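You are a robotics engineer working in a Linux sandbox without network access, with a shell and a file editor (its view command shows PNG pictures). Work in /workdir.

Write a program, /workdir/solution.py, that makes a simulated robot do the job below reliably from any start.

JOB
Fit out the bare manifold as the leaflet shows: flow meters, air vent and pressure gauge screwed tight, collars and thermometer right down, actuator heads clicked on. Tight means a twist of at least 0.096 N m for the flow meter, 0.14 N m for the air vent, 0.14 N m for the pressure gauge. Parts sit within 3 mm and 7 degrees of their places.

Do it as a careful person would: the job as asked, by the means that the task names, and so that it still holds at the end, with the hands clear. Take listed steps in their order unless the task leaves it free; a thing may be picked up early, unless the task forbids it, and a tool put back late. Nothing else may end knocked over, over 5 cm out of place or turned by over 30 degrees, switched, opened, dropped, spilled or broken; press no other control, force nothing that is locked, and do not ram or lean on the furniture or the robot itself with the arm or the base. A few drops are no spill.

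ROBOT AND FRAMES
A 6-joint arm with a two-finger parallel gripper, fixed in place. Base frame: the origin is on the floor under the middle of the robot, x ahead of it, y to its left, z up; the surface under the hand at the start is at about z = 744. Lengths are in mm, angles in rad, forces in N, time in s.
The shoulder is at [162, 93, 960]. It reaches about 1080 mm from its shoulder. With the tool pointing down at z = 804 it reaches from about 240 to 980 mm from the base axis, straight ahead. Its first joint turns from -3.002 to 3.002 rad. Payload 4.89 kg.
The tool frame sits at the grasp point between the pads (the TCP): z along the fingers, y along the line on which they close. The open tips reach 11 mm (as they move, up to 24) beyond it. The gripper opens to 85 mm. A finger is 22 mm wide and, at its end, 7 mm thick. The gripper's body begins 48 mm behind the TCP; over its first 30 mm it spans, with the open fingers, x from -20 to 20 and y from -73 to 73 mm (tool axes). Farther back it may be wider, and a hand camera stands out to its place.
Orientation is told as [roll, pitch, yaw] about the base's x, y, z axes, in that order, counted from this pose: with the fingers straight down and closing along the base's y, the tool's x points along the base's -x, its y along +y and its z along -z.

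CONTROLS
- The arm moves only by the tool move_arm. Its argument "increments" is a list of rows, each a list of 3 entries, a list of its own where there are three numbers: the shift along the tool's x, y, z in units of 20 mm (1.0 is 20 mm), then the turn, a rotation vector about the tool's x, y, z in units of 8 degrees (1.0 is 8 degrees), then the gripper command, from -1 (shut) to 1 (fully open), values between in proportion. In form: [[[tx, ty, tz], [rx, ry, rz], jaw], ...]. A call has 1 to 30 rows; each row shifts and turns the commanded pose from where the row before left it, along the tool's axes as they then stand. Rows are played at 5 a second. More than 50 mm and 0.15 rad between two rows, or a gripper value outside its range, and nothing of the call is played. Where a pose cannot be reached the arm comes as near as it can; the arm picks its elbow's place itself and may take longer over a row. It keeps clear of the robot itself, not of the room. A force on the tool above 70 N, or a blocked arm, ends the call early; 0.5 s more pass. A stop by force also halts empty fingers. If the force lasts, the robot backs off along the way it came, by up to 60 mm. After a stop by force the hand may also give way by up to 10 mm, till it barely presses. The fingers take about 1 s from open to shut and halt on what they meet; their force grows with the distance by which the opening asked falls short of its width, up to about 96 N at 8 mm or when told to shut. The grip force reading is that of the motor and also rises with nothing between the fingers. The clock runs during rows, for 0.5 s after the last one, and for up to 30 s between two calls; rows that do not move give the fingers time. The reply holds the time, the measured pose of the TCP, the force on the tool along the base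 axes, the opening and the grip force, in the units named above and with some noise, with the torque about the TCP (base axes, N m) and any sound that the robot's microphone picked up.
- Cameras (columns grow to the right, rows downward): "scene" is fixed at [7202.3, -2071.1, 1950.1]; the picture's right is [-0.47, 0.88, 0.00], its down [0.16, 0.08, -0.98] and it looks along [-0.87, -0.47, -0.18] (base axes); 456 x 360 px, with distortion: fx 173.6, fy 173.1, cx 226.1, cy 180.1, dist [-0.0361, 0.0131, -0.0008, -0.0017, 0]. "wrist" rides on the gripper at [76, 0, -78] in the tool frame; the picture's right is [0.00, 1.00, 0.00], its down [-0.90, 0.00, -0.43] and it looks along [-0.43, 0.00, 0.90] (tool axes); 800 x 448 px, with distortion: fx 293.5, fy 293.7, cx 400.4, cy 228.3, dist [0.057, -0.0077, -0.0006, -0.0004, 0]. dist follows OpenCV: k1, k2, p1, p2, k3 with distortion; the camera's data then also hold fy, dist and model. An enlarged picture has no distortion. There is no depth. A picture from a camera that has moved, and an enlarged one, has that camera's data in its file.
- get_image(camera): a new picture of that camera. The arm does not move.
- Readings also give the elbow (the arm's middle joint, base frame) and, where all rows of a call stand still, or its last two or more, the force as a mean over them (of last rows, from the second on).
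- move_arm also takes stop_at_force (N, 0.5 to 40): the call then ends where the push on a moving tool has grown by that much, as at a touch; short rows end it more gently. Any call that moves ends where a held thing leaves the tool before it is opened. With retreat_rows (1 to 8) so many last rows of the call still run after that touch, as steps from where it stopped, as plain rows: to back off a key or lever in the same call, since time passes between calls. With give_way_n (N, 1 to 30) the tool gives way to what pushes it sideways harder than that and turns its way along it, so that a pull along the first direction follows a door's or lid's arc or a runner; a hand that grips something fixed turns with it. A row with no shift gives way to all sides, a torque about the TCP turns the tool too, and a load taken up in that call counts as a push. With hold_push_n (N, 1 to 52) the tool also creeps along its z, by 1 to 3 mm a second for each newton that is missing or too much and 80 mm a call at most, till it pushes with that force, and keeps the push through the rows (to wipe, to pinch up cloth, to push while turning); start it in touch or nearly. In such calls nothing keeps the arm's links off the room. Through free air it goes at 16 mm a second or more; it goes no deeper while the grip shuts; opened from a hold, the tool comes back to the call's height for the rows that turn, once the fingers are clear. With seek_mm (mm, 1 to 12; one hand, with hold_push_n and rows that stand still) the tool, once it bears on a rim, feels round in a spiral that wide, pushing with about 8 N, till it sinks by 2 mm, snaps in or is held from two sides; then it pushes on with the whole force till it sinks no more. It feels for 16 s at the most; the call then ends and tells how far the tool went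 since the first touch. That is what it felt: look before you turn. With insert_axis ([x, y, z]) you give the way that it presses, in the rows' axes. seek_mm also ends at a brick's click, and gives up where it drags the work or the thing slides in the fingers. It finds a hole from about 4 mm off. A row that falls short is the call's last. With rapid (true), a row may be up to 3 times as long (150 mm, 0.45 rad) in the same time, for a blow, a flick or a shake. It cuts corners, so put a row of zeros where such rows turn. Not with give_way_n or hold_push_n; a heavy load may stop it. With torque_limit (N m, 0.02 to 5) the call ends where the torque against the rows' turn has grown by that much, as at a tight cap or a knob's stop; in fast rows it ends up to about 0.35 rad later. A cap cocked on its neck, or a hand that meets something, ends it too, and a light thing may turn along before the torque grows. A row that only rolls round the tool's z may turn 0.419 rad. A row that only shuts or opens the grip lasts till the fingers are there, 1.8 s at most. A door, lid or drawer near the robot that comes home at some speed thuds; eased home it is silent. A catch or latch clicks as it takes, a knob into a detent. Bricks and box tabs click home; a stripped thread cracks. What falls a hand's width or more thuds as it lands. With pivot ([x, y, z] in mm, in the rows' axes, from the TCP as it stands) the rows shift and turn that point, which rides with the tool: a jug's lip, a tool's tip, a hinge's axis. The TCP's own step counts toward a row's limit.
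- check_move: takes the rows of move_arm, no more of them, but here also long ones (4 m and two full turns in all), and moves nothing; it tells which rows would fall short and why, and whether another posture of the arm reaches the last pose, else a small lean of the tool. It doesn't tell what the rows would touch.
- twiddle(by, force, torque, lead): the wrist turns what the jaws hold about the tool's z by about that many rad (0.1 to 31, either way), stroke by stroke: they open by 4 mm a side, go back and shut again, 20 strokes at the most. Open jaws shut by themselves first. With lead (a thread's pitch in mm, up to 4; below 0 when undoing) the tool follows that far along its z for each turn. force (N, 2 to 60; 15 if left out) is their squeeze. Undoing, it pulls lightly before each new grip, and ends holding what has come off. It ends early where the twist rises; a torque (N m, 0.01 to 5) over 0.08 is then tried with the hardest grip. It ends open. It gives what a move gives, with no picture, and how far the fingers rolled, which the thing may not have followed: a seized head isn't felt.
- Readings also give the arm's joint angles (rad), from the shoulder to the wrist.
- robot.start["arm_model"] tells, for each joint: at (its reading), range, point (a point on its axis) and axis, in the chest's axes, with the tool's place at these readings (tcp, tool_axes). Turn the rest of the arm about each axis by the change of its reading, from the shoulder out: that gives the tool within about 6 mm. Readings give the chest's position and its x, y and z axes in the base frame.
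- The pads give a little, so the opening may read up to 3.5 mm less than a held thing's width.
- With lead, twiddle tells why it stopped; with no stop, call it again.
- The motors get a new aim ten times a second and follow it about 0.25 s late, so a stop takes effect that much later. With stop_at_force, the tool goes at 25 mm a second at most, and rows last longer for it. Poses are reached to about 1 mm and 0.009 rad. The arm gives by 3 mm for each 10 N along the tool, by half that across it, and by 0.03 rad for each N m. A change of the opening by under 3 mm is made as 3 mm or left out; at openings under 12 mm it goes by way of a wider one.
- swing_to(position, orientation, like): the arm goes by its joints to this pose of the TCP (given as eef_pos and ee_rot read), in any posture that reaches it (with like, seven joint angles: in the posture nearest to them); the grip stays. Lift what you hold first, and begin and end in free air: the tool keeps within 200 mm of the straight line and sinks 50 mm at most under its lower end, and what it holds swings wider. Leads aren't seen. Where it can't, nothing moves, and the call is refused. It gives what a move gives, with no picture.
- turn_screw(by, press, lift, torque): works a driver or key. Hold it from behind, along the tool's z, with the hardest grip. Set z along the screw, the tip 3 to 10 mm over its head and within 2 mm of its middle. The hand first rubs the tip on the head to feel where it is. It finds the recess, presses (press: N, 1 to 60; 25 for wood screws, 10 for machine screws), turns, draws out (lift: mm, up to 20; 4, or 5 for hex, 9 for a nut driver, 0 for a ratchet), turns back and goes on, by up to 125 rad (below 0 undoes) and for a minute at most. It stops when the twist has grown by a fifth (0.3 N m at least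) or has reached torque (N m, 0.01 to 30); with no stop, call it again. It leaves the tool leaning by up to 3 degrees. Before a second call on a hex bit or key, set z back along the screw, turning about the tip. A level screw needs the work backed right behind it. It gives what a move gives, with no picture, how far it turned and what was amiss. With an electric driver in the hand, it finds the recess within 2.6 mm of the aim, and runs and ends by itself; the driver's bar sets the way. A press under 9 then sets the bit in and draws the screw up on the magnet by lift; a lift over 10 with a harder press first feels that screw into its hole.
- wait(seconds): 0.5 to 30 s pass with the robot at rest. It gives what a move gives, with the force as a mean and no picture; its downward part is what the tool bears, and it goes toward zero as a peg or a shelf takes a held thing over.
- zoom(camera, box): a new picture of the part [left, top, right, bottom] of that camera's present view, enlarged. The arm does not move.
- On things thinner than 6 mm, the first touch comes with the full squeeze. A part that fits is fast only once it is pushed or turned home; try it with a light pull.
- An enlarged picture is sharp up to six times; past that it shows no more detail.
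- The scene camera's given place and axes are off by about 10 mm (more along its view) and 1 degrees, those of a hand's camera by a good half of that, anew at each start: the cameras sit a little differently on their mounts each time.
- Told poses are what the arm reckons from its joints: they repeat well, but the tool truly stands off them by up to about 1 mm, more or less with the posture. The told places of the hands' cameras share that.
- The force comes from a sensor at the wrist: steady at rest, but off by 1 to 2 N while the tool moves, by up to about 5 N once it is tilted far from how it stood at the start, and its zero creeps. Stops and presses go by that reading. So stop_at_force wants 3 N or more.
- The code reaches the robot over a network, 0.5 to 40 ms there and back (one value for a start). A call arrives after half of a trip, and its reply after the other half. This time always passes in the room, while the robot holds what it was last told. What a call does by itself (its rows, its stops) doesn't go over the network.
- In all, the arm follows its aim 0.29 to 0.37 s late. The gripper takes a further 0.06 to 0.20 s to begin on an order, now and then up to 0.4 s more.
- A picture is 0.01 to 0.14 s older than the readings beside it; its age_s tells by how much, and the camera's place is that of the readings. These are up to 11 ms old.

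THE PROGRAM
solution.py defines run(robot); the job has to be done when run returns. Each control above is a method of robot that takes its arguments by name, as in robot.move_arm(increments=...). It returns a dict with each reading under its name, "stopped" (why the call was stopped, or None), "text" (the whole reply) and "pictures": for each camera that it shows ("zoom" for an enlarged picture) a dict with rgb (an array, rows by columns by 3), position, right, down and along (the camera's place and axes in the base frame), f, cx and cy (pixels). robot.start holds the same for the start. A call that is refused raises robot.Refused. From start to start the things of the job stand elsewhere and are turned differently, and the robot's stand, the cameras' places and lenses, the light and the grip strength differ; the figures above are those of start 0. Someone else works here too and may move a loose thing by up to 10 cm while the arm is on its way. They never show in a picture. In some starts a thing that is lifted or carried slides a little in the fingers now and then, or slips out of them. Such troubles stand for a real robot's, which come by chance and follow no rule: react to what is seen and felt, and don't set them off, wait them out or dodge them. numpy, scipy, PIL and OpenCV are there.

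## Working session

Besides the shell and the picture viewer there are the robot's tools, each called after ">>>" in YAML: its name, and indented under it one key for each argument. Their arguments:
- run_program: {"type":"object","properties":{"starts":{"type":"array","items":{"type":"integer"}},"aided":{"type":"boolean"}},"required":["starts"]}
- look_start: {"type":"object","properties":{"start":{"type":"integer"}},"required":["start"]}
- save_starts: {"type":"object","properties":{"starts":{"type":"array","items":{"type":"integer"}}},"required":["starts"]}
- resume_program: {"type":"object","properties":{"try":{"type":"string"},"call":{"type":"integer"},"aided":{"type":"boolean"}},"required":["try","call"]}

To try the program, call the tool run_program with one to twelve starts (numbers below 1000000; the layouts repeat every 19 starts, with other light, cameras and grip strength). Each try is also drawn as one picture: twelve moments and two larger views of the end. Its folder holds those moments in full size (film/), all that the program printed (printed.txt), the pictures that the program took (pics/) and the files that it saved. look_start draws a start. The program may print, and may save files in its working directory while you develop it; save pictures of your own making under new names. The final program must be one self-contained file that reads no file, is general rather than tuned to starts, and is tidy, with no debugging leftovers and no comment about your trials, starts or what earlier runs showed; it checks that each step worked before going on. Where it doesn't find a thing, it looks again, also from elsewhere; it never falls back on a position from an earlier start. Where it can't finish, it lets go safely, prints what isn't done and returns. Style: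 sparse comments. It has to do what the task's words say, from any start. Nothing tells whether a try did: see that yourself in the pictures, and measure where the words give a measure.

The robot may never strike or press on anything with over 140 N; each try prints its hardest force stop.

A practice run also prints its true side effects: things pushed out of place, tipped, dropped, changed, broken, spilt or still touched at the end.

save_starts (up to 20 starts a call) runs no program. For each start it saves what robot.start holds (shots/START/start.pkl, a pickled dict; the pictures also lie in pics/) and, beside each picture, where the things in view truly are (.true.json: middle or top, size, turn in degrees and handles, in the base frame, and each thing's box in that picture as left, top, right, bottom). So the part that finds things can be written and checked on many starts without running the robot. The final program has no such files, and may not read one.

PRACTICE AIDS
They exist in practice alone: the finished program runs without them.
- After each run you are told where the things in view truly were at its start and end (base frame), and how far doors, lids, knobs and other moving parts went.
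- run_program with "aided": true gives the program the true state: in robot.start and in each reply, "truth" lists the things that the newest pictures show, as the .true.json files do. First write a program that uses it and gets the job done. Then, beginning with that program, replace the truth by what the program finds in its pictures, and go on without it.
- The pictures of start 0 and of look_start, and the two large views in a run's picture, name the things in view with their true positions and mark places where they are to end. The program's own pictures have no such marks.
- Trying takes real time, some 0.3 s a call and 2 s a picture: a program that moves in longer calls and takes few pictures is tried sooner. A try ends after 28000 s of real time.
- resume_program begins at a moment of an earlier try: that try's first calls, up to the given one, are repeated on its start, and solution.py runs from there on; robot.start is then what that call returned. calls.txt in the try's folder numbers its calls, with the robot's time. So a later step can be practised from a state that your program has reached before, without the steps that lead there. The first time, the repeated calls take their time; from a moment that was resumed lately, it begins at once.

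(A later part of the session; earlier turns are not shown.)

View /tmp/a.png

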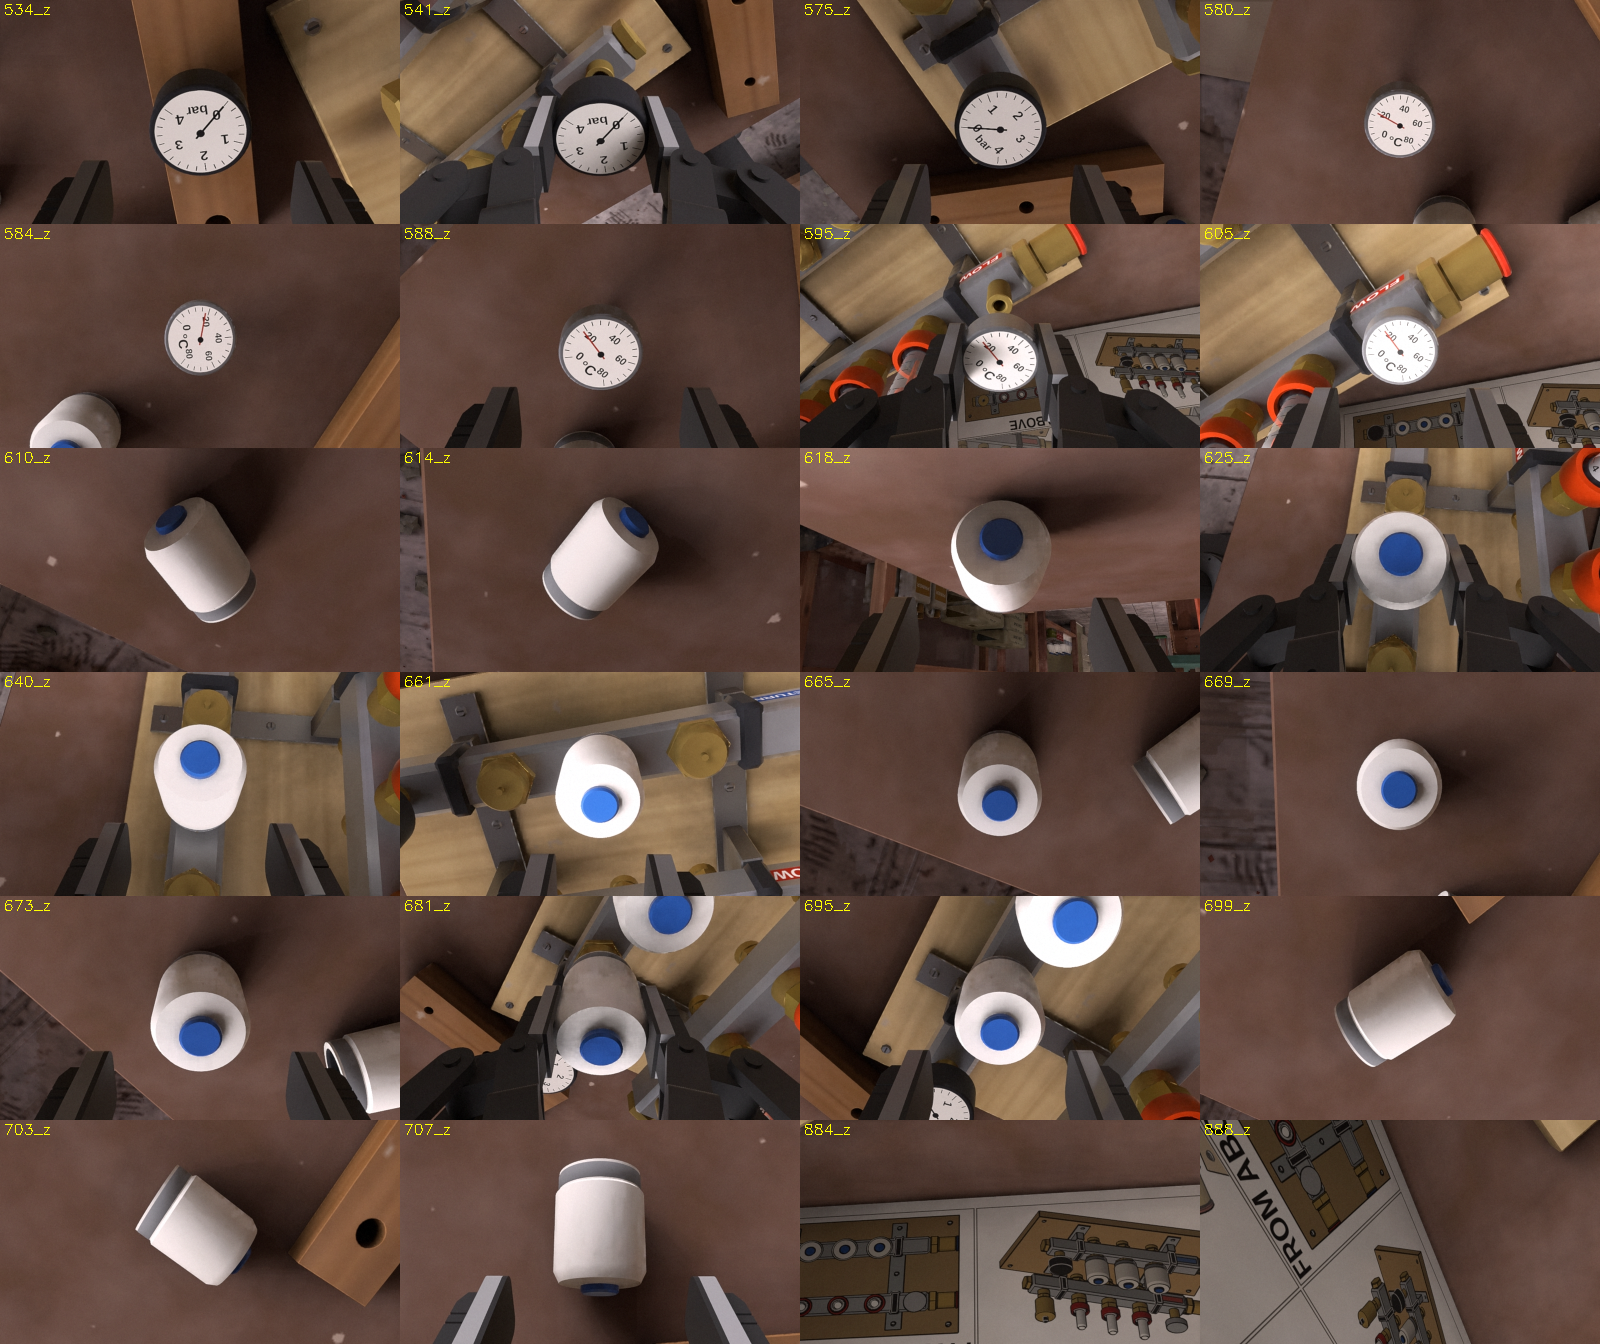

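View /workdir/runs/033_start135/film.png

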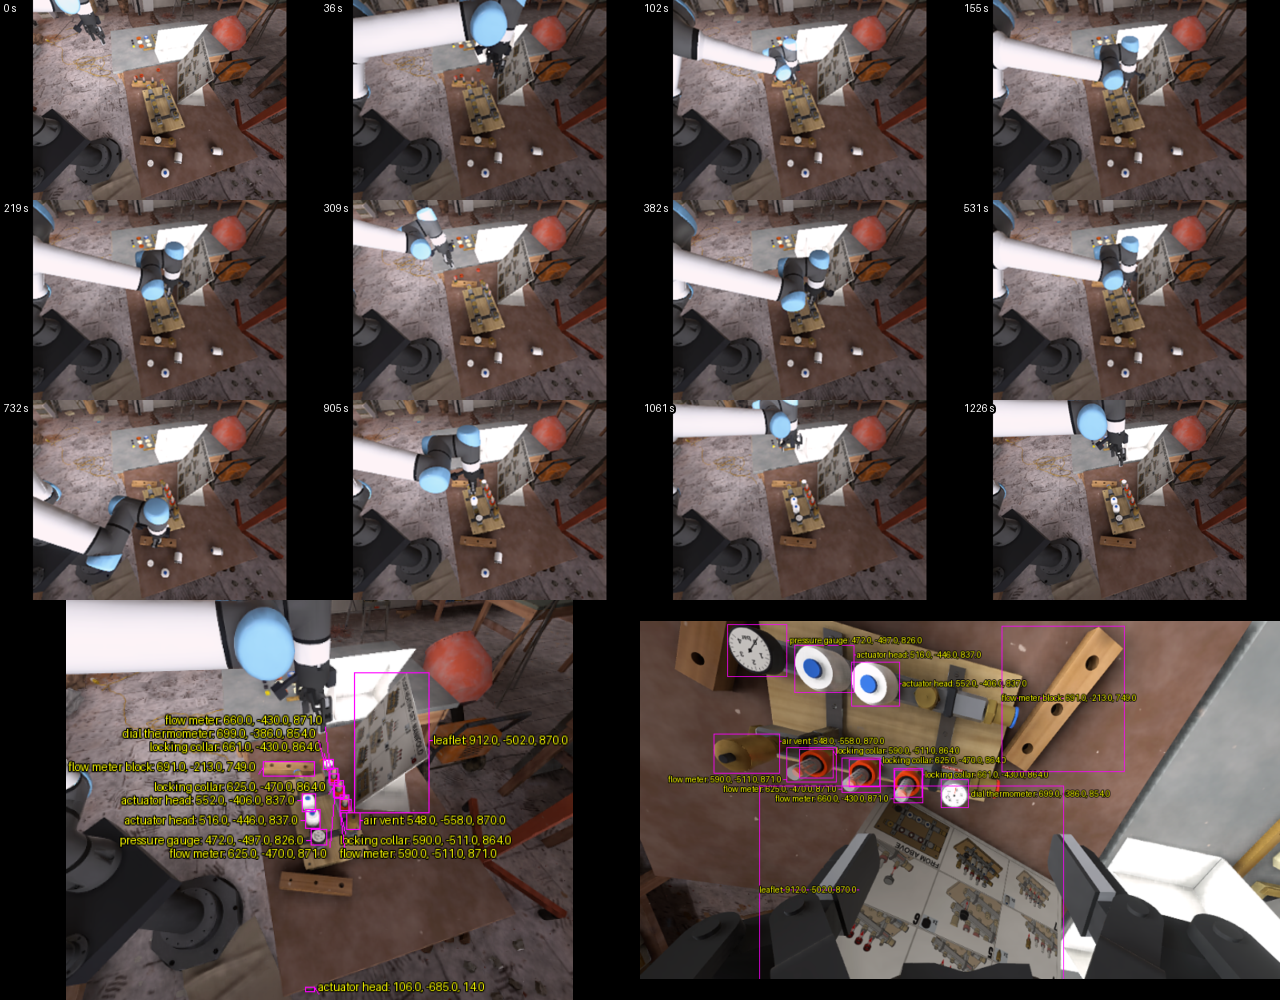

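```bash
cd /workdir && python - <<'E'
import glob,cv2,numpy as np,os
rows=[]
for s in (128,135,136):
    fs=sorted(glob.glob('runs/033_start%d/pics/*.png'%s))
    k=next(i for i,f in enumerate(fs) if i>25 and 'wrist' in f)
    z=[f for f in fs[:k] if 'zoom' in f][-3:]; a=[f for f in fs[k:] if 'zoom' in f][:2]
    sel=[z[0] if s==128 else z[2],fs[k+1],*a]
    ims=[]
    for f in sel:
        im=cv2.resize(cv2.imread(f),(400,224),interpolation=cv2.INTER_AREA); cv2.putText(im,'%d %s'%(s,os.path.basename(f)[:5]),(3,14),0,.5,(0,255,255),1); ims.append(im)
    rows.append(np.hstack(ims))
cv2.imwrite('/tmp/a.png',np.vstack(rows))
ims=[]
for s in range(128,138):
    im=cv2.imread('runs/033_start%d/film.png'%s)[620:980,640:]; im=cv2.resize(im,(480,270),interpolation=cv2.INTER_AREA); cv2.putText(im,str(s),(3,20),0,.7,(255,255,255),2); ims.append(im)
ims+=[0*ims[0]]*2
cv2.imwrite('/tmp/b.png',np.vstack([np.hstack(ims[i:i+3]) for i in range(0,12,3)]))
E
cmp solution.py runs/033_start137/solution.py && echo "solution.py is the tested file"
```

```text
solution.py is the tested file
```

View /tmp/a.png

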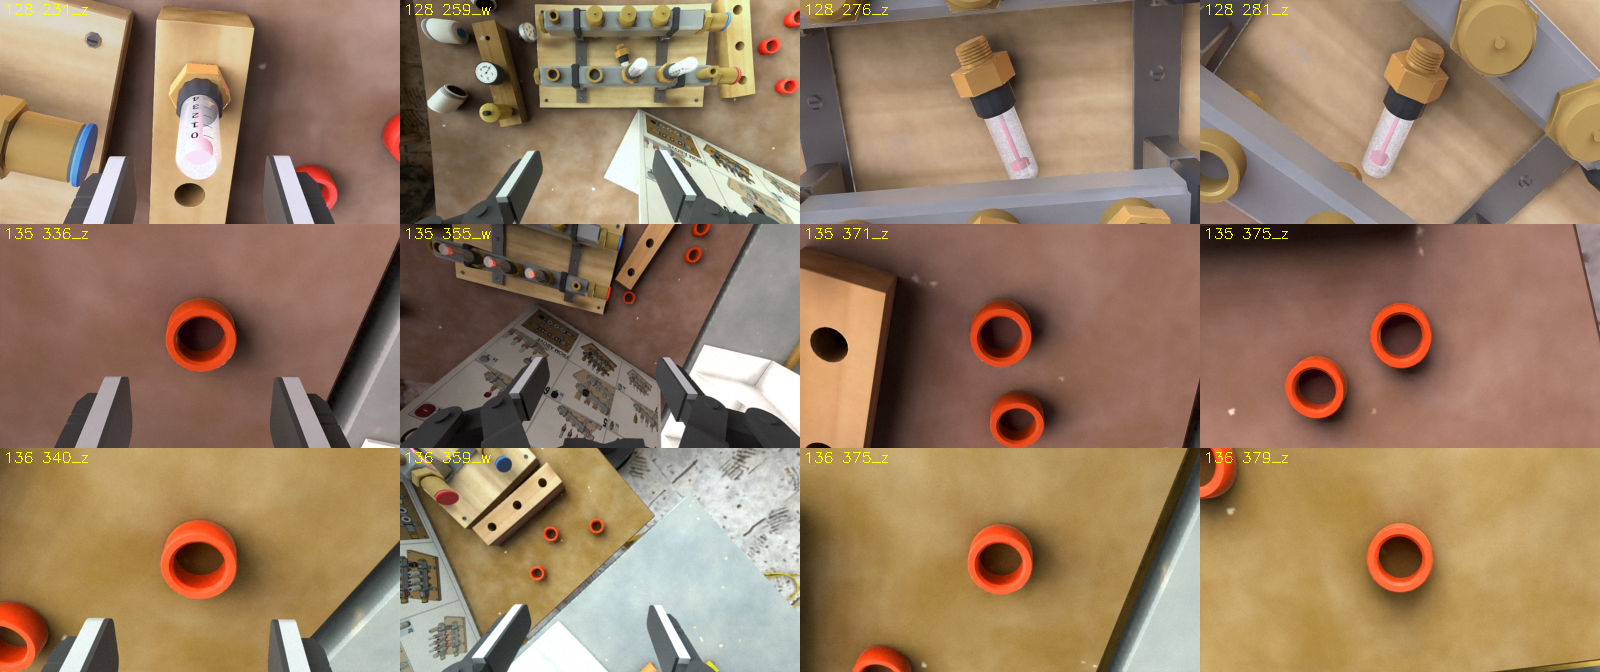

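View /tmp/b.png

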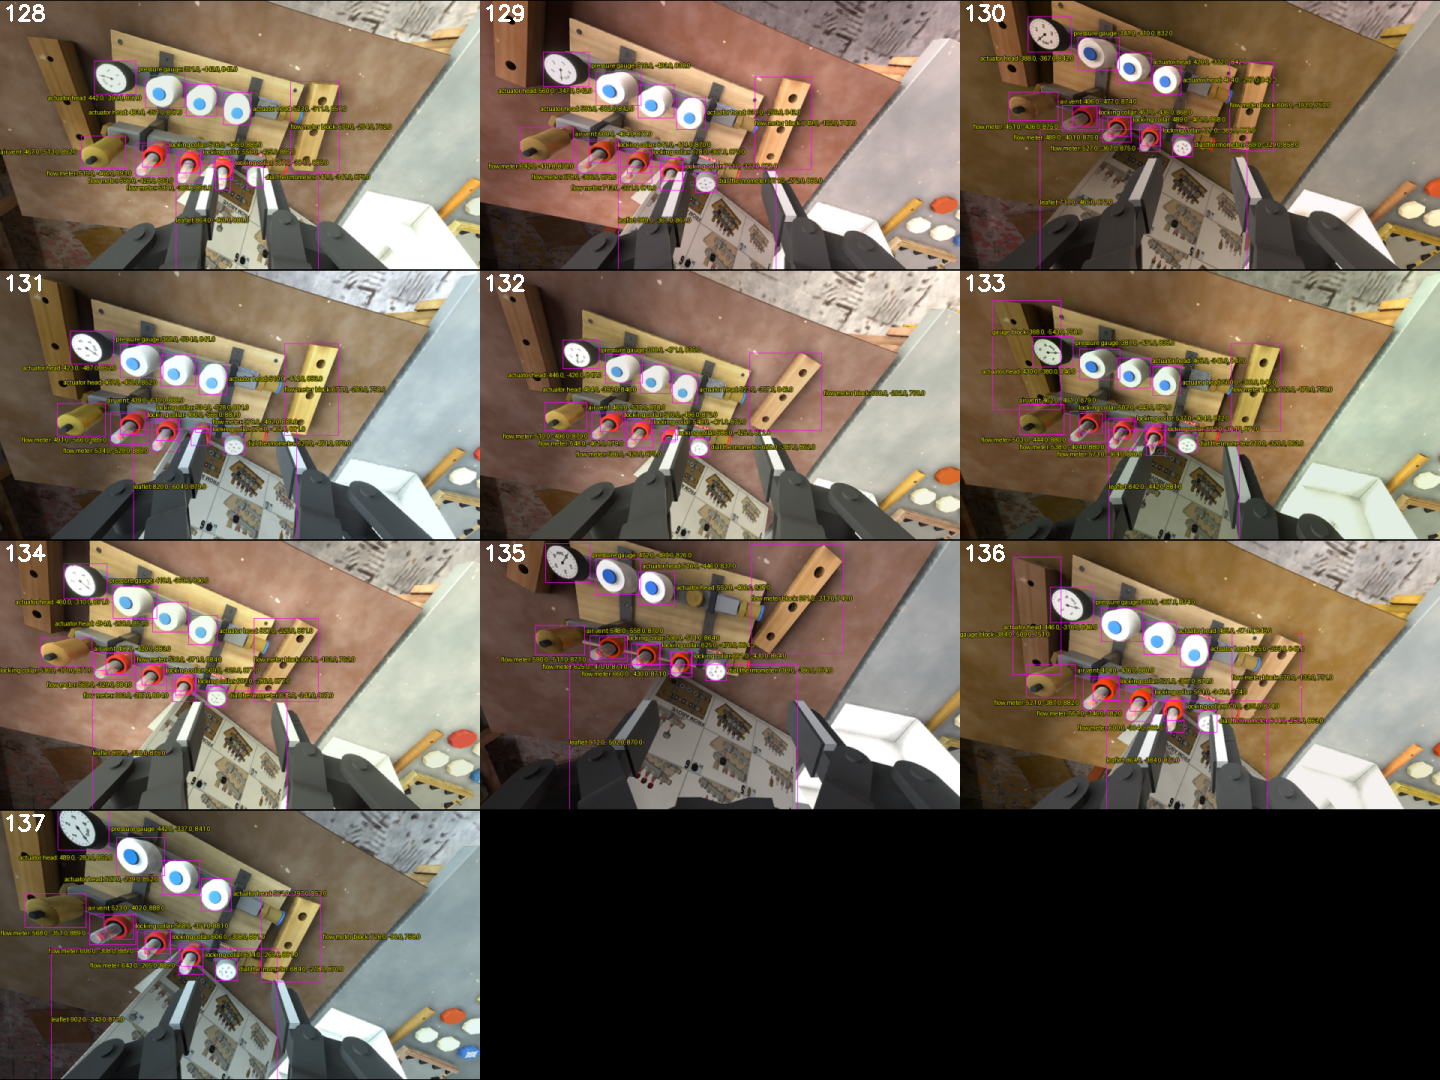

